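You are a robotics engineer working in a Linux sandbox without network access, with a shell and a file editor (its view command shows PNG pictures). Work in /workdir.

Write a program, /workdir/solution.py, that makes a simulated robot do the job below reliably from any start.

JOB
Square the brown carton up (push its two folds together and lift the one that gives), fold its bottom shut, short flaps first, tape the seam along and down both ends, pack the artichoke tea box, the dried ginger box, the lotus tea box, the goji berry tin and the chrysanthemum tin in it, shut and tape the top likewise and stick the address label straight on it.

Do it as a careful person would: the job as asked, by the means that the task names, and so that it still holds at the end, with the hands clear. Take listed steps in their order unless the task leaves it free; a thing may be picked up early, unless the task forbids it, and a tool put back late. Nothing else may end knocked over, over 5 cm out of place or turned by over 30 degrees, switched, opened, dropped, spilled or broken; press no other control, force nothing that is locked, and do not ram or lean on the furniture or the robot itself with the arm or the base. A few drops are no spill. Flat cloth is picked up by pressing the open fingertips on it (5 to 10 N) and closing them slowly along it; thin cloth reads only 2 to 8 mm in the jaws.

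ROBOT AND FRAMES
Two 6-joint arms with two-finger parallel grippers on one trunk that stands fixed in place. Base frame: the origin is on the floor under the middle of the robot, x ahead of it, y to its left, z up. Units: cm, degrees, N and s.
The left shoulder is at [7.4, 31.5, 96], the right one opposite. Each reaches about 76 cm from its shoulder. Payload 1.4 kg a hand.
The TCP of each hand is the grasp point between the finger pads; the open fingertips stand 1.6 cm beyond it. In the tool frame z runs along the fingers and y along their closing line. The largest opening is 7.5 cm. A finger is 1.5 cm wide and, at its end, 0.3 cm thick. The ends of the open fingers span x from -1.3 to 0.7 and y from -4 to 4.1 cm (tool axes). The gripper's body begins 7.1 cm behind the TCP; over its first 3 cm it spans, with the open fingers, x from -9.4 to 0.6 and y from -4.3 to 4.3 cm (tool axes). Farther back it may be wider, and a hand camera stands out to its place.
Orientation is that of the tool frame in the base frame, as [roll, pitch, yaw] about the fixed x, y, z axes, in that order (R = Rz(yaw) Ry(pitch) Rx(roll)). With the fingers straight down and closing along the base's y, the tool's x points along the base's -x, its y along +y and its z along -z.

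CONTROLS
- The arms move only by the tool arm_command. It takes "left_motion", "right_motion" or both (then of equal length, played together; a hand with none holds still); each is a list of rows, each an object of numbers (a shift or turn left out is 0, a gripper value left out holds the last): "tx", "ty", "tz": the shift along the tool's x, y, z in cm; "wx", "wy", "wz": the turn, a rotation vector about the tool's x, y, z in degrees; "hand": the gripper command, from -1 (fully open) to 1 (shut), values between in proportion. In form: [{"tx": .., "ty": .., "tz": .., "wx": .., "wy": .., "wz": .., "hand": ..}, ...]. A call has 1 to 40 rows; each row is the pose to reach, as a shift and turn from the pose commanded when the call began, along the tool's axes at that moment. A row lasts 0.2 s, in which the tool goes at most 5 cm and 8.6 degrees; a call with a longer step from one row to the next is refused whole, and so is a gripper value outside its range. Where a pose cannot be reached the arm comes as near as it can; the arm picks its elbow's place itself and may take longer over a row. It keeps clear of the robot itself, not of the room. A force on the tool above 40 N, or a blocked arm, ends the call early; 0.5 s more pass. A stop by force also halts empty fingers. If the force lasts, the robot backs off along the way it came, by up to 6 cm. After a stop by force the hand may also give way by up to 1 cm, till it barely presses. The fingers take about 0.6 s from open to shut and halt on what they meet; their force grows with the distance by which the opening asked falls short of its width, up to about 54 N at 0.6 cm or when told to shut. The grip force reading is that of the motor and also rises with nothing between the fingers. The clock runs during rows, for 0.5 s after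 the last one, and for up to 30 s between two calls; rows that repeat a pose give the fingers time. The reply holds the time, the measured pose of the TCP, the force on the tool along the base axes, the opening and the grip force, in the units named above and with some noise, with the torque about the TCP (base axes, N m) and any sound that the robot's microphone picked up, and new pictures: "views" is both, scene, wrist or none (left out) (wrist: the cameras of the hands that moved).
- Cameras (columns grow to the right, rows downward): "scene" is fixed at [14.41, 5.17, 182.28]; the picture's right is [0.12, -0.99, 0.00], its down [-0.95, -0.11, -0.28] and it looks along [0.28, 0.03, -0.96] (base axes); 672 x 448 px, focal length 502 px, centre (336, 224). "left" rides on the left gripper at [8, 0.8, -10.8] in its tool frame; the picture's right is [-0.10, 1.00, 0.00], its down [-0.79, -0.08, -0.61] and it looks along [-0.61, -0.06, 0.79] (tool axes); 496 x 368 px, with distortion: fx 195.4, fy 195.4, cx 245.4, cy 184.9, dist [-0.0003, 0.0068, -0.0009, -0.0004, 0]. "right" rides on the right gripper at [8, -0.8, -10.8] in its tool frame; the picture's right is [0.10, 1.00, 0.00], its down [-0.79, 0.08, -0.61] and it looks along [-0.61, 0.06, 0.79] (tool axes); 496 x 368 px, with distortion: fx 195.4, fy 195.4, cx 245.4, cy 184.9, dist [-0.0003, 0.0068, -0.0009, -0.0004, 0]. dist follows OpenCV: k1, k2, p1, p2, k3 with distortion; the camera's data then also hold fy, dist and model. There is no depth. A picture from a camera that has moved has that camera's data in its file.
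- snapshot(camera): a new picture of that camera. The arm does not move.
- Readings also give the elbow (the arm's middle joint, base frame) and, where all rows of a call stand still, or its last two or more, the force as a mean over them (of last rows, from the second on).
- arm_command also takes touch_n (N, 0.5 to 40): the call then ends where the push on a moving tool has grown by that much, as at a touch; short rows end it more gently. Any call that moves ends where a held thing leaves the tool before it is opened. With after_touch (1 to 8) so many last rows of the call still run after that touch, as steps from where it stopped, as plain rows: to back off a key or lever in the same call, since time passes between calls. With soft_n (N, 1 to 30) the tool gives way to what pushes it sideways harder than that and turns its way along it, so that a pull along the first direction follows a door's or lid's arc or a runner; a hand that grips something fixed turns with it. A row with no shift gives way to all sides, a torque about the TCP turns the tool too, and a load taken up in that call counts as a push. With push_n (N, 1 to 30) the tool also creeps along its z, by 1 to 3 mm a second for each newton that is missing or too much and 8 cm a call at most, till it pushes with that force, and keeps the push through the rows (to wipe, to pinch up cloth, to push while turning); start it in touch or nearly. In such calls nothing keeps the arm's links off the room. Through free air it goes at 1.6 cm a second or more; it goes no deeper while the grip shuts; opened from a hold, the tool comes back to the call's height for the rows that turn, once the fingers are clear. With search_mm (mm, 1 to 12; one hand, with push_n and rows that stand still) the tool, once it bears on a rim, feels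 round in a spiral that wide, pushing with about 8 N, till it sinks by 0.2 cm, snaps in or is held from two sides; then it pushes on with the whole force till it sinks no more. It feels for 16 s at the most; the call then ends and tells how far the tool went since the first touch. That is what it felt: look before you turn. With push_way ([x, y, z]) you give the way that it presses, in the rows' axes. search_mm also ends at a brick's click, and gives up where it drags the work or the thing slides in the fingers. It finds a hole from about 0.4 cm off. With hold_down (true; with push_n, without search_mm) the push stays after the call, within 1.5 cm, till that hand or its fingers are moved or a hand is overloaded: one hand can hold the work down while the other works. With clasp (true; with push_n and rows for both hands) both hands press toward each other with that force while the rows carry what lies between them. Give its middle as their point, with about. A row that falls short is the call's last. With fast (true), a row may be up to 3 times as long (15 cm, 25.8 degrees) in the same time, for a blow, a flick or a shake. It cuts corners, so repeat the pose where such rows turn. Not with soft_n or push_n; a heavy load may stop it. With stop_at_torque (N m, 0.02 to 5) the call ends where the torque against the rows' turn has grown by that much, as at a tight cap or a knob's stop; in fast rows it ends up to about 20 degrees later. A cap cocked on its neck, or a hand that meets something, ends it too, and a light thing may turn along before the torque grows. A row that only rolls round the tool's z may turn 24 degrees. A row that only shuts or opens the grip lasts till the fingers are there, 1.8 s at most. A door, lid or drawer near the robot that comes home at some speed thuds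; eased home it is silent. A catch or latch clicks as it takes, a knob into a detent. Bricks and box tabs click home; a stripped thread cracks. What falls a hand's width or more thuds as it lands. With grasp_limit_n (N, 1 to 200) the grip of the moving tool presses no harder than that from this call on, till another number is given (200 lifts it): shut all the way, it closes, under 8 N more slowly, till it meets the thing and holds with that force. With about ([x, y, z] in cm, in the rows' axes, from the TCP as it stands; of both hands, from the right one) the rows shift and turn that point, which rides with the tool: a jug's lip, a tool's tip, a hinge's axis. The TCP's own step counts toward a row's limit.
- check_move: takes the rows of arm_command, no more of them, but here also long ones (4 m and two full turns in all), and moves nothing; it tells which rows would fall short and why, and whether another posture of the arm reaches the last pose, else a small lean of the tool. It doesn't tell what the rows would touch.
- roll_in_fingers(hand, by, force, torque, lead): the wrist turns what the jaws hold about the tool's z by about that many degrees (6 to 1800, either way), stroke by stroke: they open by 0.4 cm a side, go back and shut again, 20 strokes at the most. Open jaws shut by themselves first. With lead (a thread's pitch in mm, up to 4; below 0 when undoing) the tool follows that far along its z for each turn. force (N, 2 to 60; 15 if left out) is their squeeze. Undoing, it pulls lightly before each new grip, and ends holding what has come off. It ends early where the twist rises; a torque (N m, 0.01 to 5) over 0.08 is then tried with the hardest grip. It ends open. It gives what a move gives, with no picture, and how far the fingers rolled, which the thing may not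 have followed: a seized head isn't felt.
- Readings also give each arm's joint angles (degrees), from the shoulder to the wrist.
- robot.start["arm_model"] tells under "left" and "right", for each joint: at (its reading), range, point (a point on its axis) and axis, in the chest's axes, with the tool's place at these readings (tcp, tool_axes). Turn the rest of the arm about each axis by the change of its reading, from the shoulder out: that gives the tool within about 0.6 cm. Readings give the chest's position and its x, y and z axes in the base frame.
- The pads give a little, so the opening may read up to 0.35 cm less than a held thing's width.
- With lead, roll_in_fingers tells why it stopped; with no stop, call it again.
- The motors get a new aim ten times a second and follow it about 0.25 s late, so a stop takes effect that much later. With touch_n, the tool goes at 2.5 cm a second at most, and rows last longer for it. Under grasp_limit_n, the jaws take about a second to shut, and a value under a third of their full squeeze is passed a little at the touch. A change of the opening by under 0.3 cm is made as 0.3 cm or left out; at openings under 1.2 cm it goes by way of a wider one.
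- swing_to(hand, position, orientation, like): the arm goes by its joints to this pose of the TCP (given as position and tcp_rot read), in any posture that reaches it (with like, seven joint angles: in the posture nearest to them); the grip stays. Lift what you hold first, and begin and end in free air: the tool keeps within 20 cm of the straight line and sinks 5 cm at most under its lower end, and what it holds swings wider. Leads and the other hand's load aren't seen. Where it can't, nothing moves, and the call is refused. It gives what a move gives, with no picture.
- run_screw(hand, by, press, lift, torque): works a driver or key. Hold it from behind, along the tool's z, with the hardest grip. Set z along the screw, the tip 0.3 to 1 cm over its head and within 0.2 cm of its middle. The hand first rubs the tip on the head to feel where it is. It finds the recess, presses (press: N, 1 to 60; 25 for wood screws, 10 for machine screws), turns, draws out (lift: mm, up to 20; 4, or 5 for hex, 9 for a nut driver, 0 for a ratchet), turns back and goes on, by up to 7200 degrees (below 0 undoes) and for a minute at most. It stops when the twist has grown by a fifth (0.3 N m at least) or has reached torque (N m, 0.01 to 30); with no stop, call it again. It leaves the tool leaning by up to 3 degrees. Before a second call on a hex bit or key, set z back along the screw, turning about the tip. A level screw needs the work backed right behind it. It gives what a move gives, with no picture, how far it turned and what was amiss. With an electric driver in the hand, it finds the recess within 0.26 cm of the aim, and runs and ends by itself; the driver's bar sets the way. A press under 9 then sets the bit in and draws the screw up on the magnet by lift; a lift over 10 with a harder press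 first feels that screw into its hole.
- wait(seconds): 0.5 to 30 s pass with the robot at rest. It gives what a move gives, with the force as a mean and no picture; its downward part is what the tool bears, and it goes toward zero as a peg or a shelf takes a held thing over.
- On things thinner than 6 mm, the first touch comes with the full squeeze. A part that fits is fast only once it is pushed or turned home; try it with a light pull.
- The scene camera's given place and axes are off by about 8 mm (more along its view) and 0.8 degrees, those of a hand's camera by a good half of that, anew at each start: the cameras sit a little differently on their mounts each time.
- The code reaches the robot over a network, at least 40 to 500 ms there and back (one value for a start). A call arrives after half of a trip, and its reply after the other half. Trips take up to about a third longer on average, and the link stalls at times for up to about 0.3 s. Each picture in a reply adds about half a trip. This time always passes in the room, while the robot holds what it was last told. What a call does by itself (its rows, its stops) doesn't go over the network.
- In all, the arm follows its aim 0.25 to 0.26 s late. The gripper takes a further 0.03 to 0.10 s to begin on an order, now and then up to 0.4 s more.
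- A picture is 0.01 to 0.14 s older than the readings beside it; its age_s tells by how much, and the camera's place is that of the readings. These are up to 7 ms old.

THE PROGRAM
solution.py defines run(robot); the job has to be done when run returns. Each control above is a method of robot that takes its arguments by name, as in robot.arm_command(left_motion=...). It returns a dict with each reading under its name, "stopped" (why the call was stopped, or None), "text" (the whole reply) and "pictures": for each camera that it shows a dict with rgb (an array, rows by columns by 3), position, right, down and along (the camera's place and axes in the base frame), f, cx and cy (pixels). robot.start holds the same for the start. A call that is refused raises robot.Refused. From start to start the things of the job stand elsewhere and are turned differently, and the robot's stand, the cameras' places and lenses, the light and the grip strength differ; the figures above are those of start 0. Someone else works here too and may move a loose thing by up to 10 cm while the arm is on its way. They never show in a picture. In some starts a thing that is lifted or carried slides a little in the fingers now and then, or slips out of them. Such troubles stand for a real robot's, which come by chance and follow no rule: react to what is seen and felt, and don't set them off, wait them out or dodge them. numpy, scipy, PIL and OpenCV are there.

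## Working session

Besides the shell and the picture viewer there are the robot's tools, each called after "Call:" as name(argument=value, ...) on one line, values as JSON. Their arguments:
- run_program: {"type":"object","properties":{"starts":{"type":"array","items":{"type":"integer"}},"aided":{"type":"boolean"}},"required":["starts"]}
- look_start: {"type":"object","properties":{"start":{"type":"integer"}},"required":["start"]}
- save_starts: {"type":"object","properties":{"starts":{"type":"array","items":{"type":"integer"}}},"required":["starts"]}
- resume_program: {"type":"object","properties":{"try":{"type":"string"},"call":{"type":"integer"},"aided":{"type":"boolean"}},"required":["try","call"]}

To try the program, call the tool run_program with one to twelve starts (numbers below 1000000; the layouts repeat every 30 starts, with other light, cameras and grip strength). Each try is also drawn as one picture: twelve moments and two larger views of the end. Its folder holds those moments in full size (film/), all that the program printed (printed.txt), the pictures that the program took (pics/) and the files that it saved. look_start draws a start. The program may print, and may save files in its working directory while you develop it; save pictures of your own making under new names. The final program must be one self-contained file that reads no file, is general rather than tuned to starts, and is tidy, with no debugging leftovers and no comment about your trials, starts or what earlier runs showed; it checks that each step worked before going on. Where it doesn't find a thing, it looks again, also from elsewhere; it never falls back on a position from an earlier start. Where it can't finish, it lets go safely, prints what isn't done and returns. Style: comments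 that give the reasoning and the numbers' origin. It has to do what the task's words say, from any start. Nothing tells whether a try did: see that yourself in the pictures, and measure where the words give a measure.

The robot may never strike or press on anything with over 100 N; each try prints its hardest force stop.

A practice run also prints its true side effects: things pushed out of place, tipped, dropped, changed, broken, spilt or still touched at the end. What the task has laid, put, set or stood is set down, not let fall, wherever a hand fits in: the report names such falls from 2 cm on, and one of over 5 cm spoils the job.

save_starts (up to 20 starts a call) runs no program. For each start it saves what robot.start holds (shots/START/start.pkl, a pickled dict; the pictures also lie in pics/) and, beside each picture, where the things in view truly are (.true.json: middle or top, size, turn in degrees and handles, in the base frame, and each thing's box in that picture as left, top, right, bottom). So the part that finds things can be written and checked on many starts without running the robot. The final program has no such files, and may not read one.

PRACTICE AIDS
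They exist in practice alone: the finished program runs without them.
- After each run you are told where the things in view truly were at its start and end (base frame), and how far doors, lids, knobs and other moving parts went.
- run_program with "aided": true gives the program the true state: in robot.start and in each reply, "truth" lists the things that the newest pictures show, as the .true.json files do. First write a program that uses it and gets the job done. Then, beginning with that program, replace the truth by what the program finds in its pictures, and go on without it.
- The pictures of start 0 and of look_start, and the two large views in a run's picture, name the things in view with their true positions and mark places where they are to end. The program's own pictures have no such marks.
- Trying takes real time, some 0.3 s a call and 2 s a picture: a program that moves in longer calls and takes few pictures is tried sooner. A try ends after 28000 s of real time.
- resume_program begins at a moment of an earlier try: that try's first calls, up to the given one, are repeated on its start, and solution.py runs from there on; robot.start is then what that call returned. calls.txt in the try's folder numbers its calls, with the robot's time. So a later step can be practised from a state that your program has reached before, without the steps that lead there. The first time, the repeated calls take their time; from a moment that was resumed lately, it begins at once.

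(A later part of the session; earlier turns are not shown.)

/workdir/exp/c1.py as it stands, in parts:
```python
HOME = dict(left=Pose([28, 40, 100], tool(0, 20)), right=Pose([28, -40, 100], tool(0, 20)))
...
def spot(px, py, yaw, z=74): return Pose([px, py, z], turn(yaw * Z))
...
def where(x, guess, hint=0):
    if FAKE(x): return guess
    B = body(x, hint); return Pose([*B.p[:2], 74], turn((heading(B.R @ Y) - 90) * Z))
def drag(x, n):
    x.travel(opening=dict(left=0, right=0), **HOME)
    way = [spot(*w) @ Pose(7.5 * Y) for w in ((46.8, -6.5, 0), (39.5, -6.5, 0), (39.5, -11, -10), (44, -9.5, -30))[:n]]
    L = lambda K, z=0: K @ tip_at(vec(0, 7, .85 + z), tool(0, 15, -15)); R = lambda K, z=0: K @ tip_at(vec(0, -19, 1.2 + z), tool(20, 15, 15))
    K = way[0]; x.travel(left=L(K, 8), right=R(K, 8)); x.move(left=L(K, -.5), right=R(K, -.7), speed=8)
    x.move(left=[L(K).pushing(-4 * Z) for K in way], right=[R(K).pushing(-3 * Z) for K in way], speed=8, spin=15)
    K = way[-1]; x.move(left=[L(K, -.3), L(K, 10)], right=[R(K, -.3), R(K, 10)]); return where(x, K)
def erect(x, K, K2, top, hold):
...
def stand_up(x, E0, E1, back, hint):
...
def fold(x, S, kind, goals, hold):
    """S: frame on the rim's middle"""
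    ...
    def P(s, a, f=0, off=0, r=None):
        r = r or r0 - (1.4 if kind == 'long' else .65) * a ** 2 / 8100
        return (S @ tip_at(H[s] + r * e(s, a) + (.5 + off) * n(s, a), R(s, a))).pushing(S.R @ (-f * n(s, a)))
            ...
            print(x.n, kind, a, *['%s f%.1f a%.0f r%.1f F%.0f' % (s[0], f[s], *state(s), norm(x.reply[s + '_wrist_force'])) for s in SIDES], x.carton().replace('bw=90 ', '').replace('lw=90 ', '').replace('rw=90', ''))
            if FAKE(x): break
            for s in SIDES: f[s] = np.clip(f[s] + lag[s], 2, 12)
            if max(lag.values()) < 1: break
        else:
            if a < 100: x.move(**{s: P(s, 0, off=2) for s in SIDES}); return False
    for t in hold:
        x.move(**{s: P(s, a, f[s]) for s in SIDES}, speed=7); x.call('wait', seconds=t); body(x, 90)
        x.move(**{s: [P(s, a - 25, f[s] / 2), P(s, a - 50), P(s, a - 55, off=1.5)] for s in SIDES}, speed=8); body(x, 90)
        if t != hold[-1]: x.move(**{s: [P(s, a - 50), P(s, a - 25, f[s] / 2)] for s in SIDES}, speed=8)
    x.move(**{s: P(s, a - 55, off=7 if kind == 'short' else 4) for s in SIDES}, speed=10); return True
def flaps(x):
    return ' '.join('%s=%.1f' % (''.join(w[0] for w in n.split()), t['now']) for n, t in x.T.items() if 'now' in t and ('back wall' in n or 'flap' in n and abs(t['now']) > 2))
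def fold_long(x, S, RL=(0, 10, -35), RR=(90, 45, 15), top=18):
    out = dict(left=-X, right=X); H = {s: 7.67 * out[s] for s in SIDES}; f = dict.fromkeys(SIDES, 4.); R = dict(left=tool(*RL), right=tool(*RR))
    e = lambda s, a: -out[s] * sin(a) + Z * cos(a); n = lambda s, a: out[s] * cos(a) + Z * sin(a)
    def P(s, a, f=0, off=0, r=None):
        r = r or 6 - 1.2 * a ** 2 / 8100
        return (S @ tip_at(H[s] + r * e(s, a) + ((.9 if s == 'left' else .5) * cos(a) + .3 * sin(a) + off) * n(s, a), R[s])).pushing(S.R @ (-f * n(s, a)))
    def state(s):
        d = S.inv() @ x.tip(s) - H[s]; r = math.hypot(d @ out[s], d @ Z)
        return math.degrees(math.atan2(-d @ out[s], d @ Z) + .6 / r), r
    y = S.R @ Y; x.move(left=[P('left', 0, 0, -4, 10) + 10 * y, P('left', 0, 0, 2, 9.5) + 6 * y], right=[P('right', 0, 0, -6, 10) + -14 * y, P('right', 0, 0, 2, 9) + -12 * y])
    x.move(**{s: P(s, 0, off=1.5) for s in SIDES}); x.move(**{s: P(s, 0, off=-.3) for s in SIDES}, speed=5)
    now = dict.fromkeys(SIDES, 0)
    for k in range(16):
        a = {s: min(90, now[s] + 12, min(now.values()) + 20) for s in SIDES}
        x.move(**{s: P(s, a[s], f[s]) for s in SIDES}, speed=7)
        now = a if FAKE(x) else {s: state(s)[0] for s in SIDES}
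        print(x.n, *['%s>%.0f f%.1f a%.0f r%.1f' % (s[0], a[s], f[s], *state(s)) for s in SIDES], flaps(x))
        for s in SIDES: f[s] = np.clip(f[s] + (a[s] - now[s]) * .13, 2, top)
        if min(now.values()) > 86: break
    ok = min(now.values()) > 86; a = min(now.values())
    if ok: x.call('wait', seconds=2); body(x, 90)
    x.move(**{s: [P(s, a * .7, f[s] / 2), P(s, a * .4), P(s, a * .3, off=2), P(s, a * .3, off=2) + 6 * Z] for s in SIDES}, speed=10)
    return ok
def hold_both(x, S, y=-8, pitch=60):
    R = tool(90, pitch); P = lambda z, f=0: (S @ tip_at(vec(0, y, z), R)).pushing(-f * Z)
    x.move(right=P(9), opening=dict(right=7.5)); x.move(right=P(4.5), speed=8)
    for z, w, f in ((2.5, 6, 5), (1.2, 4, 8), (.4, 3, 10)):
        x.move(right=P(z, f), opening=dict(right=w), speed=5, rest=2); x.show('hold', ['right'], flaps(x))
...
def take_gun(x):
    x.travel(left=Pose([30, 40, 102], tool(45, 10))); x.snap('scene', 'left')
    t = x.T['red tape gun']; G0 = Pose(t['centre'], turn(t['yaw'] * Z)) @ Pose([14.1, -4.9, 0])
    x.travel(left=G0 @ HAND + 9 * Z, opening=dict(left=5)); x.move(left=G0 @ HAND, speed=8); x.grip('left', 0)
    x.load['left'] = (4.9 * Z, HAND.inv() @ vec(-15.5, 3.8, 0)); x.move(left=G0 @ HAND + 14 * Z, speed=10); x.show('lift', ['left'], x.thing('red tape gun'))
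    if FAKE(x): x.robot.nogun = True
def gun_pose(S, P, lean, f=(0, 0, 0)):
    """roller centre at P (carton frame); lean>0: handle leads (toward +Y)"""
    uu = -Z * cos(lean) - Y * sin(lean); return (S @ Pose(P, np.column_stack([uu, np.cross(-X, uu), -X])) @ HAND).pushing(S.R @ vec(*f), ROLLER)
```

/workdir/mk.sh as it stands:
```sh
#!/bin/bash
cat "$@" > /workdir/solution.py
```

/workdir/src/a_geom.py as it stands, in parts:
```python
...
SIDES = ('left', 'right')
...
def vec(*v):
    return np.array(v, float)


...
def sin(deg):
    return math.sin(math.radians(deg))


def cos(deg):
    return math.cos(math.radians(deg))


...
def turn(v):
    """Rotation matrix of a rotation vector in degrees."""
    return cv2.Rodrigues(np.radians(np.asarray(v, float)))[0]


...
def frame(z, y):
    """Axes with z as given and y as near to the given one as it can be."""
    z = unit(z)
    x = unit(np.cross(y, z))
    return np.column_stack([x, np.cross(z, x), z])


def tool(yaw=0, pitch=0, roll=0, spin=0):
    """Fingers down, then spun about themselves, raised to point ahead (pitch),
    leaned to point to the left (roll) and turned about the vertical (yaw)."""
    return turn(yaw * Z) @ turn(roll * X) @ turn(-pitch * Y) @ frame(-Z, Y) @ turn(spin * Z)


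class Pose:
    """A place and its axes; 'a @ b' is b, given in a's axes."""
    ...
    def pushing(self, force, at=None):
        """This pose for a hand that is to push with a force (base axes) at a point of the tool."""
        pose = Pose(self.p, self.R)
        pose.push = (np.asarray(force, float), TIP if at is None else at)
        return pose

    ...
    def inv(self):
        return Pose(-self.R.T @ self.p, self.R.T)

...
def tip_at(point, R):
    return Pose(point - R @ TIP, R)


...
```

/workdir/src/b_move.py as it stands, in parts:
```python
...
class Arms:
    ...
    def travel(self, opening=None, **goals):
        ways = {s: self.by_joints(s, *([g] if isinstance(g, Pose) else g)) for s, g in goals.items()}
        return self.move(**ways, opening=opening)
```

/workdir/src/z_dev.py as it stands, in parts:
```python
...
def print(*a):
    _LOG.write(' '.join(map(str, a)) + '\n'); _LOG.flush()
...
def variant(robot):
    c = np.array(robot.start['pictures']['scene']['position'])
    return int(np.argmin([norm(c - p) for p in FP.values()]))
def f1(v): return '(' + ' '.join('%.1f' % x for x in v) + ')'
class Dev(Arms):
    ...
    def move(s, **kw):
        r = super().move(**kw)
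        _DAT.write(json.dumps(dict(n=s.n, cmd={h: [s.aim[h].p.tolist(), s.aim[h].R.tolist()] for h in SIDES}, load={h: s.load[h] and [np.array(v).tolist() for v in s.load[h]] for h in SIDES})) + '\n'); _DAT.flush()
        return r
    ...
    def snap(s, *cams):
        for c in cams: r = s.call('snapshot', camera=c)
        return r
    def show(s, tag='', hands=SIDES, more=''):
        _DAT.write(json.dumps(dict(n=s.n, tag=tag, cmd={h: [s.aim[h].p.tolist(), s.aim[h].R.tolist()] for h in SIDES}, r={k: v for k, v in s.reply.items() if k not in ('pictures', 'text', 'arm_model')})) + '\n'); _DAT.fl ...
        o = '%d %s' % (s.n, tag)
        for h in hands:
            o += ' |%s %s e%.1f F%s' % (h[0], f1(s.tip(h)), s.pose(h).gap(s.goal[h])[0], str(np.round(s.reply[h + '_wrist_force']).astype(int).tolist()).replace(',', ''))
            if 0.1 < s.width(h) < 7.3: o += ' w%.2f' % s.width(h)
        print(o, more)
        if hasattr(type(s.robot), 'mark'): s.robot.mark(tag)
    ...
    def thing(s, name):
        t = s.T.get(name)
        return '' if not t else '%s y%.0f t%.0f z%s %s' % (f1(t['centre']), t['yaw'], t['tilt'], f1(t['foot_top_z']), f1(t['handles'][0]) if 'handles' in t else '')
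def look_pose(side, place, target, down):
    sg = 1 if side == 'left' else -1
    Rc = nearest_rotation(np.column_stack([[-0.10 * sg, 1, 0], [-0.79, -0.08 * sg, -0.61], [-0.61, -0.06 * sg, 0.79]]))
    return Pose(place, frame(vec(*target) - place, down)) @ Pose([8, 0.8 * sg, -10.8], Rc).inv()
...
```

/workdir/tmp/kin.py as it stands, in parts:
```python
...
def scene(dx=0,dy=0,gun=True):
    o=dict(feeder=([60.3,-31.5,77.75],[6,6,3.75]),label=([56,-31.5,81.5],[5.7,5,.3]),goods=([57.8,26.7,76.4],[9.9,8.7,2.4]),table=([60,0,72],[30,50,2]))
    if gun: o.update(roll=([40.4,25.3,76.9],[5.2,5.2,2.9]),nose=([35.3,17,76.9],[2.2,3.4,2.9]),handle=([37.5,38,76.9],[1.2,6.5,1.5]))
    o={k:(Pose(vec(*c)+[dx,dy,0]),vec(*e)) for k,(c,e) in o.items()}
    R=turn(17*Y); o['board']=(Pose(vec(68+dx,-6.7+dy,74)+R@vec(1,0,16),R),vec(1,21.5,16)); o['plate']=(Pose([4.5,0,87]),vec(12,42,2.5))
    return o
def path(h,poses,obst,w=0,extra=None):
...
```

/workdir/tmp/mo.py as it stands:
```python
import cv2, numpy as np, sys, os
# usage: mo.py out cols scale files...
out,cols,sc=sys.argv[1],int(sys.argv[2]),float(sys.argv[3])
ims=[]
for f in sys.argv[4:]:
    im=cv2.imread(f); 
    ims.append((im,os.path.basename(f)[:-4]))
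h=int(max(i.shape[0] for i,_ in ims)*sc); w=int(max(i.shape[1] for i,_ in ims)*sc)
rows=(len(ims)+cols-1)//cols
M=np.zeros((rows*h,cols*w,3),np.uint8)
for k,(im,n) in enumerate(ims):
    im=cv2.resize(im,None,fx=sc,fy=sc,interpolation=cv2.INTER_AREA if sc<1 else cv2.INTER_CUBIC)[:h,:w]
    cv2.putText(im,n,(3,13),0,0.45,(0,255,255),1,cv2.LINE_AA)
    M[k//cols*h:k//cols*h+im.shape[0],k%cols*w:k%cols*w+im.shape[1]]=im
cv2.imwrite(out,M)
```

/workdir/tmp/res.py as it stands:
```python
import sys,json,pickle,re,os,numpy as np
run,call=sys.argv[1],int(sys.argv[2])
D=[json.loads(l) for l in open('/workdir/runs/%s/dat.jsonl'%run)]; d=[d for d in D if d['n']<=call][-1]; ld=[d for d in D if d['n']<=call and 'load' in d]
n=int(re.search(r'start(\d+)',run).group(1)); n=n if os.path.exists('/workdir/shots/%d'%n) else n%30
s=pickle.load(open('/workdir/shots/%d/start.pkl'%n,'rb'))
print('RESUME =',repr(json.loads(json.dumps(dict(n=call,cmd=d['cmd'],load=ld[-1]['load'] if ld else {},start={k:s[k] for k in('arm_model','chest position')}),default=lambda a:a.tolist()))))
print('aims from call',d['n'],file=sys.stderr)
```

```bash
cd /workdir; python3 - <<'E'
s=open('exp/c1.py').read()
s=s.replace("r = r or r0 - (1.4 if kind == 'long' else .65) * a ** 2 / 8100","r = r or max(4.6, r0 - .65 * a ** 2 / 8100)")
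s=s.replace("RR=(90, 45, 15), top=18","RR=(90, 45, 15), top=11").replace("for k in range(16):","for k in range(11):")
s=s.replace("[P(s, a - 25, f[s] / 2), P(s, a - 50), P(s, a - 55, off=1.5)]","[P(s, a - 25, f[s] / 2), P(s, a - 55), P(s, a - 65, off=1.5)]").replace("P(s, a - 55, off=7 if kind == 'short' else 4)","P(s, 85, off=7)")
open('exp/c1.py','w').write(s)
E
cat > exp/e12.py <<'E'
def main(robot):
    x = Dev(robot); V = variant(robot)
    if V == 5:
        x.travel(left=HOME['left'], right=look_pose('right', vec(48, -8, 98), (73, -7, 88), Z)); x.snap('right')
    K = drag(x, 3); K = erect(x, K, spot(41, -8, -10), 135, 8)
    x.travel(right=Pose([27, -32, 100], tool(55, 25))); K = where(x, K)
    stand_up(x, K @ Pose(12.55 * X), spot(41, -4.4, -30) @ Pose(-7.85 * X), 17.6, 90); K = where(x, spot(41, -4.4, -27), 90)
    fold(x, K + 17.6 * Z, 'short', (12, 35, 60, 85, 110, 135, 150, 165), (3,)); K = where(x, K, 90)
    if not fold_long(x, K + 17.6 * Z):
        x.travel(**HOME); K = where(x, K, 90); return
    K = where(x, K, 90); hold_both(x, K + 17.6 * Z); take_gun(x)
    x.travel(left=[Pose([33, 33, 104], turn(-25 * Y) @ x.goal['left'].R), gun_pose(K + 17.6 * Z, vec(0, 6, 8), 10)]); x.show('over', ['left'], x.thing('red tape gun')); x.snap('scene', 'right')
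E
./mk.sh src/a_geom.py src/b_move.py src/z_dev.py exp/c1.py exp/e12.py; python3 tmp/fake.py 179 2>&1 | tail -20; ls shots | tr '\n' ' '
```

```text
== 179 t=150 calls 88
>> 1  right hand out of reach row 12 2.9 q[ 22.  74.  18.  83. 100.  22.] CLEAR right joint=-1.0 <10 touch |l (4>
>> 9  CLEAR left table=-0.9 right table=-0.9 <10 touch |l (4>
>> 32  CLEAR right plate=1.7 <35 pinch |r (3>
>> 61  CLEAR left joint=-1.0 <64 l>12 f4.0 a>
>> 67  CLEAR arms=1.9 <67 l>48 f4.0 a>
>> 74  right jump [ -0. -17.  28. -19.  -0.   0.] <76 hold |r (37>
>> 84  CLEAR left handle=-0.3 <85 lift |l (37>
0 1 10 11 119 12 13 14 149 15 16 17 179 18 19 2 20 209 21 22 23 239 24 25 26 269 27 28 29 299 3 329 359 4 5 59 6 7 8 89 9 
```

```bash
cd /workdir; sed -i 's/vec(48, -8, 98), (73, -7, 88)/vec(44, -12, 97), (73, -7, 88)/' exp/e12.py; ./mk.sh src/a_geom.py src/b_move.py src/z_dev.py exp/c1.py exp/e12.py; python3 tmp/fake.py 179 2>&1 | head -3
```

```text
== 179 t=150 calls 88
>> 9  CLEAR left table=-0.9 right table=-0.9 <10 touch |l (4>
>> 32  CLEAR right plate=1.8 <35 pinch |r (3>
```

Call:
run_program(starts=[29,179,329], aided=true)

```text
start 29: the program ran to its end; ended at 141 s after 95 calls; force stops 0; side effects: hp box back is still touched; hp gun is still touched; picture: runs/020_start29/film.png
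truly, at the start (base frame, cm): brown carton middle [46.8, 1.0, 74.2], turned -90.0 degrees; artichoke tea box middle [65.0, 31.5, 76.8], turned -90.0 degrees; brown carton inside top [42.3, 1.0, 81.8], turned -90.0 degrees; dried ginger box middle [57.6, 31.5, 76.8], turned -90.0 degrees; lotus tea box middle [50.2, 31.5, 76.8], turned -90.0 degrees; goji berry tin middle [62.8, 20.7, 76.8], turned -90.0 degrees; chrysanthemum tin middle [52.8, 20.7, 76.8], turned -90.0 degrees; address label middle [57.7, -31.5, 81.5], turned -90.0 degrees; brown carton right bottom flap middle [38.3, -17.5, 74.4], turned to -0.0 degrees (shut 90.0, open 0.0); brown carton back bottom flap middle [37.9, -14.0, 75.1], turned to 0.0 degrees (shut 90.0, open 0.0); label feeder middle [60.3, -31.5, 77.7], turned -90.0 degrees; red tape gun middle [39.3, 29.0, 76.9], turned -90.0 degrees; brown carton back wall middle [46.8, -14.0, 75.1], turned to 178.0 degrees (shut 90.0, open 0.0); water cooler cool paddle middle [64.3, 59.5, 80.1], turned to -0.0 degrees (shut 0.0, open 22.0); water cooler cold paddle middle [64.3, 70.5, 80.1], turned to -0.0 degrees (shut 0.0, open 22.0); brown carton back top flap middle [55.7, -14.0, 75.1], turned to 0.0 degrees (shut 90.0, open 0.0)
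truly, at the end (base frame, cm): artichoke tea box middle [65.0, 31.5, 76.8], turned -90.0 degrees; dried ginger box middle [57.6, 31.5, 76.8], turned -90.0 degrees; lotus tea box middle [50.2, 31.5, 76.8], turned -90.0 degrees; goji berry tin middle [62.8, 20.7, 76.8], turned -90.0 degrees; chrysanthemum tin middle [52.8, 20.7, 76.8], turned -90.0 degrees; address label middle [57.7, -31.5, 81.5], turned -90.0 degrees; red tape gun middle [41.4, -9.7, 113.6], turned -92.0 degrees; brown carton right wall middle [37.3, -23.5, 81.9], turned to 92.0 degrees (shut 90.0, open 0.0); brown carton back wall middle [40.3, -12.5, 89.5], turned to 88.0 degrees (shut 90.0, open 0.0); brown carton right bottom flap middle [29.1, -21.3, 81.9], turned to -0.0 degrees (shut 90.0, open 0.0); brown carton right top flap middle [45.5, -25.7, 81.9], turned to 0.0 degrees (shut 90.0, open 0.0); brown carton back bottom flap middle [31.7, -10.1, 89.4], turned to 1.4 degrees (shut 90.0, open 0.0); brown carton back top flap middle [48.9, -14.8, 89.5], turned to 0.0 degrees (shut 90.0, open 0.0); brown carton front bottom flap middle [31.6, -10.6, 74.2], turned to 0.4 degrees (shut 90.0, open 0.0); label feeder middle [60.3, -31.5, 77.7], turned -90.0 degrees; carton leaflet middle [77.8, -7.5, 87.3], turned -90.0 degrees
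truly, parts that move: brown carton right bottom flap turns from 90 (shut) to 0 (open) degrees: -0 at the start, -0 to -0 on the way, -0 at the end; brown carton back bottom flap turns from 90 (shut) to 0 (open) degrees: 0 at the start, 0 to 3 on the way, 1.4 at the end; brown carton back wall turns from 90 (shut) to 0 (open) degrees: 178 at the start, 45 to 178 on the way, 88 at the end; water cooler cool paddle turns from 0 (shut) to 22 (open) degrees: -0 at the start, -0 to -0 on the way, -0 at the end; water cooler cold paddle turns from 0 (shut) to 22 (open) degrees: -0 at the start, -0 to -0 on the way, -0 at the end; brown carton back top flap turns from 90 (shut) to 0 (open) degrees: 0 at the start, 0 to 0 on the way, 0 at the end; brown carton left bottom flap turns from 90 (shut) to 0 (open) degrees: 0 at the start, 0 to 0 on the way, 0 at the end; brown carton left wall turns from 90 (shut) to 0 (open) degrees: 2 at the start, 2 to 135 on the way, 92 at the end

start 179: the program ran to its end; ended at 130 s after 82 calls; force stops 0; side effects: none; picture: runs/020_start179/film.png
truly, at the start (base frame, cm): brown carton middle [46.8, 1.0, 74.2], turned -90.0 degrees; artichoke tea box middle [65.0, 31.5, 76.8], turned -90.0 degrees; brown carton inside top [42.3, 1.0, 81.8], turned -90.0 degrees; dried ginger box middle [57.6, 31.5, 76.8], turned -90.0 degrees; lotus tea box middle [50.2, 31.5, 76.8], turned -90.0 degrees; goji berry tin middle [62.8, 20.7, 76.8], turned -90.0 degrees; chrysanthemum tin middle [52.8, 20.7, 76.8], turned -90.0 degrees; address label middle [57.7, -31.5, 81.5], turned -90.0 degrees; brown carton right bottom flap middle [38.3, -17.5, 74.4], turned to -0.0 degrees (shut 90.0, open 0.0); red tape gun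 middle [39.3, 29.0, 76.9], turned -90.0 degrees; brown carton back bottom flap middle [37.9, -14.0, 75.1], turned to 0.0 degrees (shut 90.0, open 0.0); label feeder middle [60.3, -31.5, 77.7], turned -90.0 degrees; brown carton back wall middle [46.8, -14.0, 75.1], turned to 178.0 degrees (shut 90.0, open 0.0)
truly, at the end (base frame, cm): brown carton middle [30.8, 3.2, 86.6], turned -125.0 degrees; artichoke tea box middle [65.0, 31.5, 76.8], turned -90.0 degrees; brown carton inside top [37.1, -1.2, 91.1], turned -125.0 degrees; dried ginger box middle [57.6, 31.5, 76.8], turned -90.0 degrees; lotus tea box middle [50.2, 31.5, 76.8], turned -90.0 degrees; goji berry tin middle [62.8, 20.7, 76.8], turned -90.0 degrees; chrysanthemum tin middle [52.8, 20.7, 76.8], turned -90.0 degrees; address label middle [57.7, -31.5, 81.5], turned -90.0 degrees; red tape gun middle [39.3, 29.0, 76.9], turned -90.0 degrees; brown carton right wall middle [30.7, -10.2, 86.6], turned to 91.5 degrees (shut 90.0, open 0.0); brown carton right bottom flap middle [32.8, -7.0, 91.2], turned to 91.9 degrees (shut 90.0, open 0.0); brown carton right top flap middle [30.7, -10.1, 78.2], turned to 0.0 degrees (shut 90.0, open 0.0); brown carton left wall middle [43.7, 8.1, 86.6], turned to 91.5 degrees (shut 90.0, open 0.0); brown carton left bottom flap middle [41.5, 4.9, 91.1], turned to 92.9 degrees (shut 90.0, open 0.0); brown carton front bottom flap middle [33.1, 1.6, 94.3], turned to 47.4 degrees (shut 90.0, open 0.0); brown carton back bottom flap middle [42.0, -4.2, 95.0], turned to 30.6 degrees (shut 90.0, open 0.0)
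truly, parts that move: brown carton right bottom flap turns from 90 (shut) to 0 (open) degrees: -0 at the start, -0 to 155.6 on the way, 91.9 at the end; brown carton back bottom flap turns from 90 (shut) to 0 (open) degrees: 0 at the start, -18.2 to 58.5 on the way, 30.6 at the end; brown carton back wall turns from 90 (shut) to 0 (open) degrees: 178 at the start, 45 to 178 on the way, 88.5 at the end; brown carton back top flap turns from 90 (shut) to 0 (open) degrees: 0 at the start, -4.2 to 2.2 on the way, -0.4 at the end; brown carton front top flap turns from 90 (shut) to 0 (open) degrees: 0 at the start, 0 to 5.3 on the way, 1.1 at the end; brown carton left top flap turns from 90 (shut) to 0 (open) degrees: 0 at the start, 0 to 1.7 on the way, 1.3 at the end; brown carton left wall turns from 90 (shut) to 0 (open) degrees: 2 at the start, 2 to 135 on the way, 91.5 at the end; brown carton left bottom flap turns from 90 (shut) to 0 (open) degrees: 0 at the start, 0 to 156.5 on the way, 92.9 at the end

start 329: the program ran to its end; ended at 144 s after 96 calls; force stops 0; side effects: hp box back is still touched; picture: runs/020_start329/film.png
truly, at the start (base frame, cm): brown carton middle [46.8, 1.0, 74.2], turned -90.0 degrees; artichoke tea box middle [65.0, 31.5, 76.8], turned -90.0 degrees; brown carton inside top [42.3, 1.0, 81.8], turned -90.0 degrees; dried ginger box middle [57.6, 31.5, 76.8], turned -90.0 degrees; lotus tea box middle [50.2, 31.5, 76.8], turned -90.0 degrees; goji berry tin middle [62.8, 20.7, 76.8], turned -90.0 degrees; chrysanthemum tin middle [52.8, 20.7, 76.8], turned -90.0 degrees; address label middle [57.7, -31.5, 81.5], turned -90.0 degrees; brown carton right bottom flap middle [38.3, -17.5, 74.4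], turned to -0.0 degrees (shut 90.0, open 0.0); brown carton back bottom flap middle [37.9, -14.0, 75.1], turned to 0.0 degrees (shut 90.0, open 0.0); label feeder middle [60.3, -31.5, 77.7], turned -90.0 degrees; red tape gun middle [39.3, 29.0, 76.9], turned -90.0 degrees; brown carton back wall middle [46.8, -14.0, 75.1], turned to 178.0 degrees (shut 90.0, open 0.0); brown carton back top flap middle [55.7, -14.0, 75.1], turned to 0.0 degrees (shut 90.0, open 0.0)
truly, at the end (base frame, cm): artichoke tea box middle [65.0, 31.5, 76.8], turned -90.0 degrees; dried ginger box middle [57.6, 31.5, 76.8], turned -90.0 degrees; lotus tea box middle [50.2, 31.5, 76.8], turned -90.0 degrees; goji berry tin middle [62.8, 20.7, 76.8], turned -90.0 degrees; chrysanthemum tin middle [52.8, 20.7, 76.8], turned -90.0 degrees; address label middle [57.7, -31.5, 81.5], turned -90.0 degrees; brown carton right wall middle [42.5, -22.3, 81.9], turned to 92.1 degrees (shut 90.0, open 0.0); brown carton back wall middle [43.6, -10.9, 89.5], turned to 87.9 degrees (shut 90.0, open 0.0); brown carton right bottom flap middle [34.0, -21.4, 81.9], turned to 0.0 degrees (shut 90.0, open 0.0); brown carton right top flap middle [50.9, -23.2, 81.9], turned to 0.0 degrees (shut 90.0, open 0.0); brown carton back bottom flap middle [34.8, -10.0, 89.4], turned to 1.4 degrees (shut 90.0, open 0.0); brown carton back top flap middle [52.5, -11.8, 89.5], turned to 0.0 degrees (shut 90.0, open 0.0); brown carton front bottom flap middle [34.7, -10.5, 74.2], turned to 0.3 degrees (shut 90.0, open 0.0); label feeder middle [60.3, -31.5, 77.7], turned -90.0 degrees; brown carton left top flap middle [53.2, -1.0, 81.9], turned to 1.3 degrees (shut 90.0, open 0.0); carton leaflet middle [77.8, -7.5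, 87.3], turned -90.0 degrees
truly, parts that move: brown carton right bottom flap turns from 90 (shut) to 0 (open) degrees: -0 at the start, -0 to -0 on the way, 0 at the end; brown carton back bottom flap turns from 90 (shut) to 0 (open) degrees: 0 at the start, 0 to 4.6 on the way, 1.4 at the end; brown carton back wall turns from 90 (shut) to 0 (open) degrees: 178 at the start, 45 to 178 on the way, 87.9 at the end; brown carton back top flap turns from 90 (shut) to 0 (open) degrees: 0 at the start, 0 to 0 on the way, 0 at the end; brown carton left bottom flap turns from 90 (shut) to 0 (open) degrees: 0 at the start, 0 to 0 on the way, 0 at the end; brown carton left wall turns from 90 (shut) to 0 (open) degrees: 2 at the start, 2 to 135 on the way, 92.1 at the end; brown carton left top flap turns from 90 (shut) to 0 (open) degrees: 0 at the start, 0 to 1.5 on the way, 1.3 at the end; brown carton front bottom flap turns from 90 (shut) to 0 (open) degrees: 0 at the start, 0 to 0.3 on the way, 0.3 at the end
```

```bash
cd /workdir; for s in 29 179 329; do echo == $s; grep -E "body|>>|short 1[356]|l>|hold|lift|over|f1[047]|f20" runs/020_start$s/log.txt | sed -e 's/ C ([^)]*) y[-0-9]* t[0-9]*//' | cut -c1-125; done
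```

```text
== 29
   body (41.8 -2.0 81.9) yaw -4 bw=178 lw=2 
10 f10 |l (42.5 8.4 74.3) e0.1 F[0 10 3] |r (39.9 -28.1 76.8) e0.2 F[2 -10 -2] w1.03 th 2 span 0.37
11 f14 |l (42.5 8.2 74.3) e0.3 F[3 13 2] |r (39.9 -27.8 76.9) e0.3 F[0 -14 0] w0.99 th 10 span 0.80
   body (41.1 -8.8 81.9) yaw -9 bw=88 lw=92 ltf=2 rw=92 
   body (40.2 -8.0 81.9) yaw -25 bbf=1 bw=88 lw=92 ltf=1 
   body (40.2 -8.0 81.9) yaw -25 bbf=1 bw=88 lw=92 ltf=1 rw=92 
54 short 135 l f2.0 a117 r3.8 F11 r f2.0 a119 r4.4 F9 bbf=1 bw=87 lw=93 ltf=1 rw=93
55 short 135 l f3.2 a118 r3.7 F10 r f3.2 a119 r4.4 F9 bbf=1 bw=87 lw=93 ltf=1 rw=93
56 short 135 l f4.3 a119 r3.6 F9 r f4.4 a119 r4.4 F11 bbf=1 bw=86 lw=94 ltf=1 rw=94
57 short 150 l f5.3 a123 r3.3 F12 r f5.6 a120 r4.5 F13 bbf=1 bw=85 lw=95 ltf=1 rw=95
58 short 150 l f6.8 a125 r3.2 F14 r f8.0 a121 r4.5 F14 bbf=1 bw=85 lw=95 ltf=1 rw=95
59 short 150 l f8.2 a125 r3.2 F14 r f10.3 a121 r4.4 F18 bbf=1 bw=85 lw=95 ltf=1 rw=95
60 short 165 l f9.6 a153 r2.0 F15 r f12.0 a132 r3.7 F18 bbf=1 bw=81 lw=99 ltf=1 rw=99
61 short 165 l f10.0 a-127 r6.4 F5 r f12.0 a-131 r8.5 F1 bbf=1 bw=53 lw=127 ltf=1 rw=127
62 short 165 l f12.0 a-126 r7.7 F5 r f12.0 a-131 r8.6 F0 bbf=1 bw=48 lw=132 ltf=1 rw=132
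   body (40.5 -8.1 81.9) yaw -22 bbf=1 bw=48 lw=132 ltf=1 rw=132 
   body (40.2 -13.0 81.9) yaw -15 bbf=1 bw=88 lw=92 ltf=1 
   body (40.2 -13.0 81.9) yaw -15 bbf=1 bw=88 lw=92 ltf=1 
   >> 70  right hand out of reach, approached as far as the arm can: row 12 (row 12: joint 4 at its end (1 is at the shoulder
73 l>12 f4.0 a54 r11.1 r>12 f4.0 a34 r6.3 bw=88.0
74 l>54 f2.0 a73 r11.4 r>46 f2.0 a57 r6.0 bw=88.0
75 l>77 f2.0 a85 r10.9 r>69 f2.0 a81 r5.6 bw=88.0
76 l>90 f2.0 a96 r10.5 r>90 f2.0 a99 r5.0 bw=88.0
   body (40.2 -13.0 81.9) yaw -15 bbf=1 bw=88 lw=92 ltf=1 rw=92 
   >> 79  left hand out of reach, approached as far as the arm can: row 9 (row 9: joint 4 at its end (1 is at the shoulder); 
   body (40.2 -13.0 81.9) yaw -15 bbf=1 bw=88 lw=92 ltf=1 rw=92 
83 hold |r (37.4 -21.4 92.4) e1.9 F[0 0 0] w5.98 bw=88.0
84 hold |r (36.7 -21.9 90.0) e3.1 F[0 1 1] w3.98 bw=88.0
85 hold |r (37.1 -21.6 90.0) e2.3 F[2 -1 6] w2.99 bw=88.0
92 lift |l (37.3 33.2 88.0) e0.4 F[-1 0 -5] w2.19 (39.6 29.2 90.4) y-88 t1 z(87.1 93.6) (37.5 38.5 90.5)
93 over |l (44.2 -7.7 118.5) e0.4 F[2 -4 0] w2.19 (41.4 -9.7 113.6) y-92 t93 z(97.2 129.9) (41.9 -6.2 122.4)
== 179
   body (42.1 -2.1 81.9) yaw -4 bw=178 lw=2 
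12 f10 |l (42.7 8.3 74.2) e0.1 F[0 10 2] |r (40.4 -28.1 76.7) e0.3 F[-1 -11 -1] w1.01 th 4 span 0.47
13 f14 |l (42.7 8.2 74.2) e0.2 F[-1 14 2] |r (40.4 -27.8 77.0) e0.5 F[0 -14 1] w1.01 th 11 span 0.80
   body (41.0 -8.7 81.9) yaw -9 bw=88 ltf=1 lw=92 rw=92 
   body (32.5 1.3 92.5) yaw -27 bbf=-9 bw=91 ltf=1 lw=89 
   body (40.3 -2.1 86.6) yaw -25 bbf=-3 bw=91 btf=1 ltf=1 lw=89 rw=89 
56 short 135 l f4.6 a140 r4.2 F7 r f4.8 a143 r4.4 F3 rbf=136 bbf=-3 bw=92 btf=1 ltf=1 lw=88 lbf=140 rw=88
57 short 150 l f4.2 a153 r4.2 F4 r f4.2 a153 r4.4 F3 rbf=146 bbf=-3 bw=92 btf=1 ltf=1 lw=88 lbf=151 rw=88
58 short 165 l f4.0 a159 r4.2 F5 r f4.0 a163 r4.4 F6 rbf=156 bbf=-3 bw=92 btf=1 ltf=1 lw=88 lbf=156 rw=88
   body (40.3 -2.0 86.6) yaw -24 rbf=155 bbf=-3 bw=92 btf=1 ltf=1 lw=88 lbf=156 
   body (40.3 -2.1 86.6) yaw -24 rbf=92 bbf=-3 bw=92 btf=1 ltf=1 lw=88 lbf=93 
   body (40.3 -2.1 86.6) yaw -24 rbf=92 bbf=-3 bw=92 btf=1 ltf=1 lw=88 lbf=93 
69 l>12 f4.0 a9 r6.0 r>12 f4.0 a13 r5.6 rbf=91.9 bbf=10.1 bw=88.6 lbf=92.9 fbf=13.1
70 l>21 f4.4 a15 r5.9 r>25 f3.8 a16 r5.6 rbf=91.9 bbf=12.7 bw=88.6 lbf=92.9 fbf=17.9
71 l>27 f5.2 a23 r5.8 r>28 f5.0 a21 r5.5 rbf=91.9 bbf=15.0 bw=88.2 lbf=92.9 fbf=25.4
72 l>35 f5.6 a33 r5.6 r>33 f6.0 a25 r5.5 rbf=91.9 bbf=17.0 bw=87.6 lbf=92.9 fbf=34.0
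73 l>45 f6.0 a38 r5.2 r>37 f6.9 a30 r5.4 rbf=91.9 bbf=21.1 bw=87.6 lbf=92.9 fbf=39.0
74 l>50 f6.8 a46 r4.9 r>42 f7.9 a41 r5.5 rbf=91.9 bbf=32.5 bw=87.6 lbf=92.9 fbf=45.7
75 l>58 f7.3 a58 r4.9 r>53 f8.1 a58 r5.2 rbf=91.9 bbf=52.2 bw=87.6 lbf=92.9 fbf=56.3
76 l>70 f7.4 a72 r4.7 r>70 f7.4 a66 r4.1 rbf=91.9 bbf=58.5 bw=87.6 ftf=2.1 lbf=92.9 fbf=69.2
77 l>84 f7.1 a92 r4.2 r>78 f7.9 a72 r3.4 rbf=91.9 bbf=57.9 bw=87.6 btf=-3.8 ftf=4.9 lbf=92.9 fbf=86.7
78 l>90 f6.1 a94 r4.1 r>84 f8.7 a74 r3.0 rbf=91.9 bbf=57.9 bw=87.6 btf=-4.2 ftf=5.3 lbf=92.9 fbf=89.6
79 l>90 f5.5 a94 r4.1 r>86 f10.0 a79 r2.5 rbf=91.9 bbf=57.9 bw=87.6 btf=-4.2 ftf=5.3 lbf=92.9 fbf=89.5
   body (37.1 -1.2 86.6) yaw -35 rbf=92 bbf=31 bw=88 ftf=1 ltf=1 lw=92 lbf=93 fbf=47 rw=92 
== 329
   body (42.4 -1.9 81.9) yaw -4 bw=178 lw=2 
10 f10 |l (43.2 8.6 74.1) e0.2 F[-1 11 2] |r (40.6 -27.7 76.8) e0.4 F[0 -10 0] w1.04 th 4 span 0.45
11 f14 |l (43.2 8.5 74.2) e0.3 F[1 15 2] |r (40.6 -27.5 77.0) e0.5 F[1 -14 2] w1.00 th 11 span 0.80
   body (41.2 -8.6 81.9) yaw -9 bw=88 lw=92 ltf=1 
   body (42.3 -7.4 81.9) yaw -17 bbf=1 bw=88 lw=92 ltf=1 
   body (42.3 -7.4 81.9) yaw -17 bbf=1 bw=88 lw=92 ltf=1 rw=92 
54 short 135 l f2.0 a116 r3.9 F10 r f2.0 a119 r4.2 F9 bbf=1 bw=87 lw=93 ltf=1 rw=93
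55 short 135 l f3.3 a118 r3.8 F8 r f3.2 a120 r4.3 F9 bbf=1 bw=87 lw=93 ltf=1 rw=93
56 short 135 l f4.4 a118 r3.8 F10 r f4.3 a120 r4.3 F10 bbf=1 bw=87 lw=93 ltf=1 rw=93
57 short 150 l f5.5 a122 r3.5 F11 r f5.4 a120 r4.3 F14 bbf=1 bw=86 lw=94 ltf=1 rw=94
58 short 150 l f7.3 a125 r3.2 F13 r f7.7 a121 r4.3 F13 bbf=1 bw=85 lw=95 ltf=1 rw=95
59 short 150 l f8.7 a143 r2.4 F14 r f9.9 a127 r4.0 F13 bbf=1 bw=81 lw=99 ltf=1 rw=99
60 short 165 l f9.0 a-133 r6.5 F4 r f11.5 a-133 r8.1 F3 bbf=1 bw=49 lw=131 ltf=1 rw=131
61 short 165 l f12.0 a-130 r8.1 F4 r f12.0 a-132 r8.5 F1 bbf=1 bw=47 lw=133 ltf=1 rw=133
62 short 165 l f12.0 a-130 r8.1 F2 r f12.0 a-132 r8.5 F2 bbf=1 bw=47 lw=133 ltf=1 rw=133
   body (43.6 -8.4 82.6) yaw -11 bbf=1 bw=47 lw=133 ltf=1 rw=133 
   body (43.6 -11.4 81.9) yaw -6 bbf=1 bw=88 lw=92 ltf=1 
   body (43.6 -11.4 81.9) yaw -6 bbf=1 bw=88 lw=92 ltf=1 
   >> 70  right hand out of reach, approached as far as the arm can: row 11 (row 11: joint 4 at its end (1 is at the shoulder
   >> 71  right hand out of reach, approached as far as the arm can: row 2 (row 2: joint 4 at its end (1 is at the shoulder);
   >> 72  right hand out of reach, approached as far as the arm can: row 3 (row 3: joint 4 at its end (1 is at the shoulder);
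   >> 73  right hand out of reach, approached as far as the arm can: row 2 (row 2: joint 4 at its end (1 is at the shoulder);
73 l>12 f4.0 a39 r9.8 r>12 f4.0 a28 r7.8 bw=88.0
74 l>48 f2.0 a57 r9.1 r>40 f2.0 a50 r6.1 bw=88.0
75 l>69 f2.0 a71 r8.4 r>62 f2.0 a76 r5.4 bw=88.0
76 l>83 f2.0 a82 r7.6 r>88 f2.0 a104 r5.0 bw=88.0
77 l>90 f2.1 a93 r7.1 r>90 f2.0 a105 r5.0 bw=88.0
   body (43.6 -11.4 81.9) yaw -6 bbf=1 bw=88 lw=92 ltf=1 
   >> 80  right hand out of reach, approached as far as the arm can: row 5 (row 5: joint 4 at its end (1 is at the shoulder);
   body (43.6 -11.4 81.9) yaw -6 bbf=1 bw=88 lw=92 ltf=1 
84 hold |r (42.3 -20.2 92.5) e1.8 F[1 0 0] w5.99 bw=88.0
85 hold |r (41.9 -20.7 90.1) e3.0 F[0 1 2] w4.00 bw=87.9
86 hold |r (42.1 -20.4 90.0) e2.2 F[0 0 6] w3.00 bw=87.9
93 lift |l (44.7 39.6 86.3) e9.9 F[3 2 0] (39.3 29.0 76.9) y-90 t0 z(74.0 79.8) (37.6 38.4 76.9)
94 over |l (52.4 -0.6 117.3) e7.6 F[-1 1 -1] (39.3 29.0 76.9) y-90 t0 z(74.0 79.8) (37.6 38.4 76.9)
```

```bash
cd /workdir; for s in 29 179 329; do grep -E "free|pinch|up0.3" runs/020_start$s/log.txt | cut -c1-150; done; ls runs/020_start29/film; python3 tmp/mo.py tmp/a.png 1 1.6 runs/020_start179/pics/002_right.png; python3 -c "
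import cv2;a=cv2.imread('tmp/a.png');cv2.imwrite('tmp/a.png',a[::-1,::-1])"
```

```text
27 free |r (38.0 -23.1 92.8) e0.4 F[-4 2 -2] w1.10 C (41.1 -8.8 74.2) y-99 t0 bw=88 ltf=2 rw=92
33 pinch |r (32.2 -7.4 91.6) e0.2 F[1 0 0] C (40.2 -8.0 74.2) y-115 t0 bbf=1 bw=88 lw=92 ltf=2 rw=92
34 up0.3 |r (31.5 -2.8 97.2) e0.1 F[0 -3 -3] C (40.2 -8.0 74.2) y-115 t0 bbf=1 bw=88 lw=92 ltf=2 rw=92
43 free |r (47.2 -8.0 101.7) e0.1 F[-2 -1 -1] w2.51 
29 free |r (38.1 -23.0 92.8) e0.4 F[0 0 -1] w1.08 C (41.0 -8.7 74.2) y-99 t0 bw=88 ltf=1 rw=92
35 pinch |r (32.5 -7.0 92.8) e1.1 F[0 0 0] w0.28 C (39.5 -7.7 75.4) y-102 t8 bbf=-17 bw=87 ltf=1 lw=93 rw=93
36 up0.3 |r (32.2 -2.8 98.2) e1.2 F[-1 -4 -2] w0.28 C (33.8 -2.6 79.2) y-108 t25 bbf=-18 bw=88 ltf=1 lw=92 rw=92
45 free |r (47.1 -7.8 101.8) e0.2 F[-4 -2 -3] w2.48 
27 free |r (38.0 -23.0 92.7) e0.5 F[-2 1 -2] w1.11 C (41.2 -8.6 74.2) y-99 t0 bw=88 ltf=1 rw=92
33 pinch |r (32.3 -7.2 91.6) e0.1 F[0 0 0] C (42.3 -7.4 74.2) y-107 t0 bbf=1 bw=88 lw=92 ltf=1
34 up0.3 |r (31.7 -2.6 97.2) e0.1 F[-1 -3 -2] C (42.3 -7.4 74.2) y-107 t0 bbf=1 bw=88 lw=92 ltf=1
43 free |r (47.2 -8.1 101.7) e0.1 F[-5 -2 -4] w2.52 
00_0s.png
01_16s.png
02_32s.png
03_44s.png
04_56s.png
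05_69s.png
06_82s.png
07_96s.png
08_106s.png
09_113s.png
10_128s.png
11_141s.png
```

View /workdir/tmp/a.png

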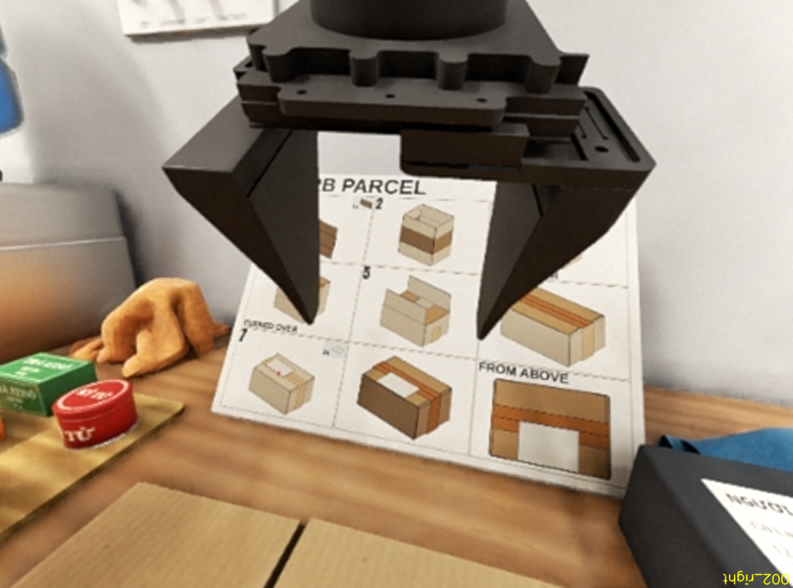

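```bash
cd /workdir
cat > tmp/s5.py <<'E'
from kin import *
import sys
def pose(h,kind,a,rho,pi,sp):
    sg=1 if h=='left' else -1; out=(sg*Y if kind=='short' else -sg*X); H=(11.17*out-.35*Z if kind=='short' else 7.67*out); side=np.cross(Z,out)
    z=turn(pi*out)@(-Z*cos(rho)-out*sin(rho)); R=frame(z,out*sp); r=6-1.0*min(a,110)**2/8100
    return tip_at(H+r*(-out*sin(a)+Z*cos(a))+.5*(out*cos(a)+Z*sin(a)),R)
for kind in('long','short'):
 for yaw in(-25,-35,-45):
  for h in SIDES:
    res=[]
    for pi,sp in itertools.product((-30,-15,0,15,30),(1,-1)):
        M=[]
        for dx,dy,x in((0,0,41),(-10,10,39),(5,-5,46)):
          for z in(91.6,84.4):
            S=Pose([x,-5+dy,z],turn(yaw*Z)); P=[S@pose(h,kind,a,25-a/9,pi,sp) for a in((-15,0,30,60,90) if kind=='long' else(-15,0,45,90,130,155))]
            m,w,Q=path(h,P,scene(dx,dy),0); M.append((round(min(m/4,w[0]),1),round(m),w))
        res.append((min(M),(pi,sp)))
    res.sort(reverse=True); print(kind,yaw,h,*['%s %.1f %s;'%(p,r[1],r[2][1] if r[2][0]<2 else '') for r,p in res[:5]])
E
cd tmp; python3 s5.py
```

```text
long -25 left (30, -1) 35.0 ; (15, -1) 22.0 ; (0, 1) 7.0 ; (15, 1) 6.0 ; (30, 1) 3.0 ;
long -25 right (30, 1) -13.0 reach0; (15, 1) -20.0 reach0; (30, -1) -24.0 reach0; (0, 1) -27.0 reach0; (15, -1) -29.0 reach0;
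long -35 left (30, -1) 27.0 ; (15, -1) 20.0 ; (15, 1) 19.0 ; (0, 1) 19.0 ; (30, 1) 17.0 ;
long -35 right (30, 1) -8.0 reach0; (15, 1) -14.0 reach0; (30, -1) -17.0 reach0; (15, -1) -25.0 reach0; (0, 1) -25.0 reach0;
long -45 left (15, -1) 17.0 ; (-15, 1) 17.0 ; (0, 1) 17.0 ; (0, -1) 17.0 ; (15, 1) 16.0 ;
long -45 right (30, -1) -7.0 reach0; (30, 1) -12.0 reach0; (15, 1) -13.0 reach0; (15, -1) -20.0 reach0; (0, 1) -20.0 reach0;
short -25 left (-30, 1) 47.0 ; (-15, 1) -20.0 reach0; (-15, -1) -20.0 reach0; (-30, -1) -21.0 reach0; (0, -1) -22.0 reach0;
short -25 right (0, -1) 24.0 ; (15, -1) 48.0 ; (30, -1) 41.0 ; (-15, -1) 7.0 ; (-30, -1) -4.0 reach0;
short -35 left (-30, 1) -14.0 reach0; (-15, -1) -16.0 reach0; (-30, -1) -16.0 reach0; (0, -1) -23.0 reach0; (-15, 1) -27.0 reach0;
short -35 right (0, -1) 45.0 ; (-15, -1) 17.0 ; (15, -1) 40.0 ; (30, -1) 36.0 ; (-30, -1) 2.0 ;
short -45 left (-30, -1) -12.0 reach0; (-15, -1) -17.0 reach0; (-30, 1) -26.0 reach0; (0, -1) -30.0 reach0; (-15, 1) -36.0 reach0;
short -45 right (0, -1) 32.0 ; (-15, -1) 25.0 ; (15, -1) 27.0 ; (-30, -1) 15.0 ; (30, -1) 21.0 ;
```

```bash
cd /workdir; tail -4 runs/020_start179/calls.txt; cat > exp/e13.py <<'E'
def news(x):
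    x.snap('scene'); return ' '.join('%s:%s' % (n, {k: v for k, v in t.items() if k not in ('name', 'box')}) for n, t in x.new.items() if 'tape' in n and 'gun' not in n)
def main(robot):
    x = Dev(robot); K = where(x, spot(37.1, -1.2, -35), 90); S = K + 17.6 * Z
    x.travel(right=S @ tip_at(vec(.8, -9, 12), tool(90, 60)), opening=dict(right=7.5))
    R = tool(90, 60); P = lambda z, f=0, c=0: (S @ tip_at(vec(c, -8.5, z), R)).pushing(-f * Z)
    x.move(right=P(4.5, 0, .8), speed=6); x.show('in', ['right'], flaps(x))
    for z, w, f, c in ((3.5, 5.5, 4, .4), (2, 4, 8, 0), (1, 3, 10, 0), (.2, 3, 11, 0)):
        x.move(right=P(z, f, c), opening=dict(right=w), speed=5, rest=2); x.show('hold', ['right'], flaps(x))
    K = where(x, K, 90); S = K + 17.6 * Z; take_gun(x)
    G = lambda y, z, lean, f=(0, 0, 0): gun_pose(S, vec(0, y, z + 1.6), lean, f)
    x.travel(left=[Pose([33, 33, 104], turn(-25 * Y) @ x.goal['left'].R), G(8, 6, 10)]); x.move(left=G(2, 2, 10), speed=10)
    def show(t): x.snap('scene'); x.show(t, ['left'], f1(S.inv() @ (x.pose('left') @ ROLLER)) + ' ' + flaps(x) + ' ' + x.thing('brown carton'))
    show('over'); x.move(left=G(2, -.3, 10), speed=4); x.move(left=G(2, 0, 10, (0, 0, -8)), speed=4, rest=2); show('press')
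    x.move(left=G(9, 0, 10, (0, 1, -8)), speed=4); show('draw'); print(news(x)); x.snap('right')
    x.move(left=G(9, 4, 10), speed=4); show('up'); x.snap('right')
E
python3 tmp/res.py 020_start179 82 > tmp/r.py; ./mk.sh src/a_geom.py src/b_move.py src/z_dev.py tmp/r.py exp/c1.py exp/e13.py; python3 tmp/fake.py 179
```

```text
79 123.3 s arm_command
80 126.3 s arm_command
81 129.4 s arm_command
82 129.6 s snapshot
== 179 t=36 calls 26
>> 94  CLEAR left handle=-0.1 <95 lift |l (37>aims from call 81
```

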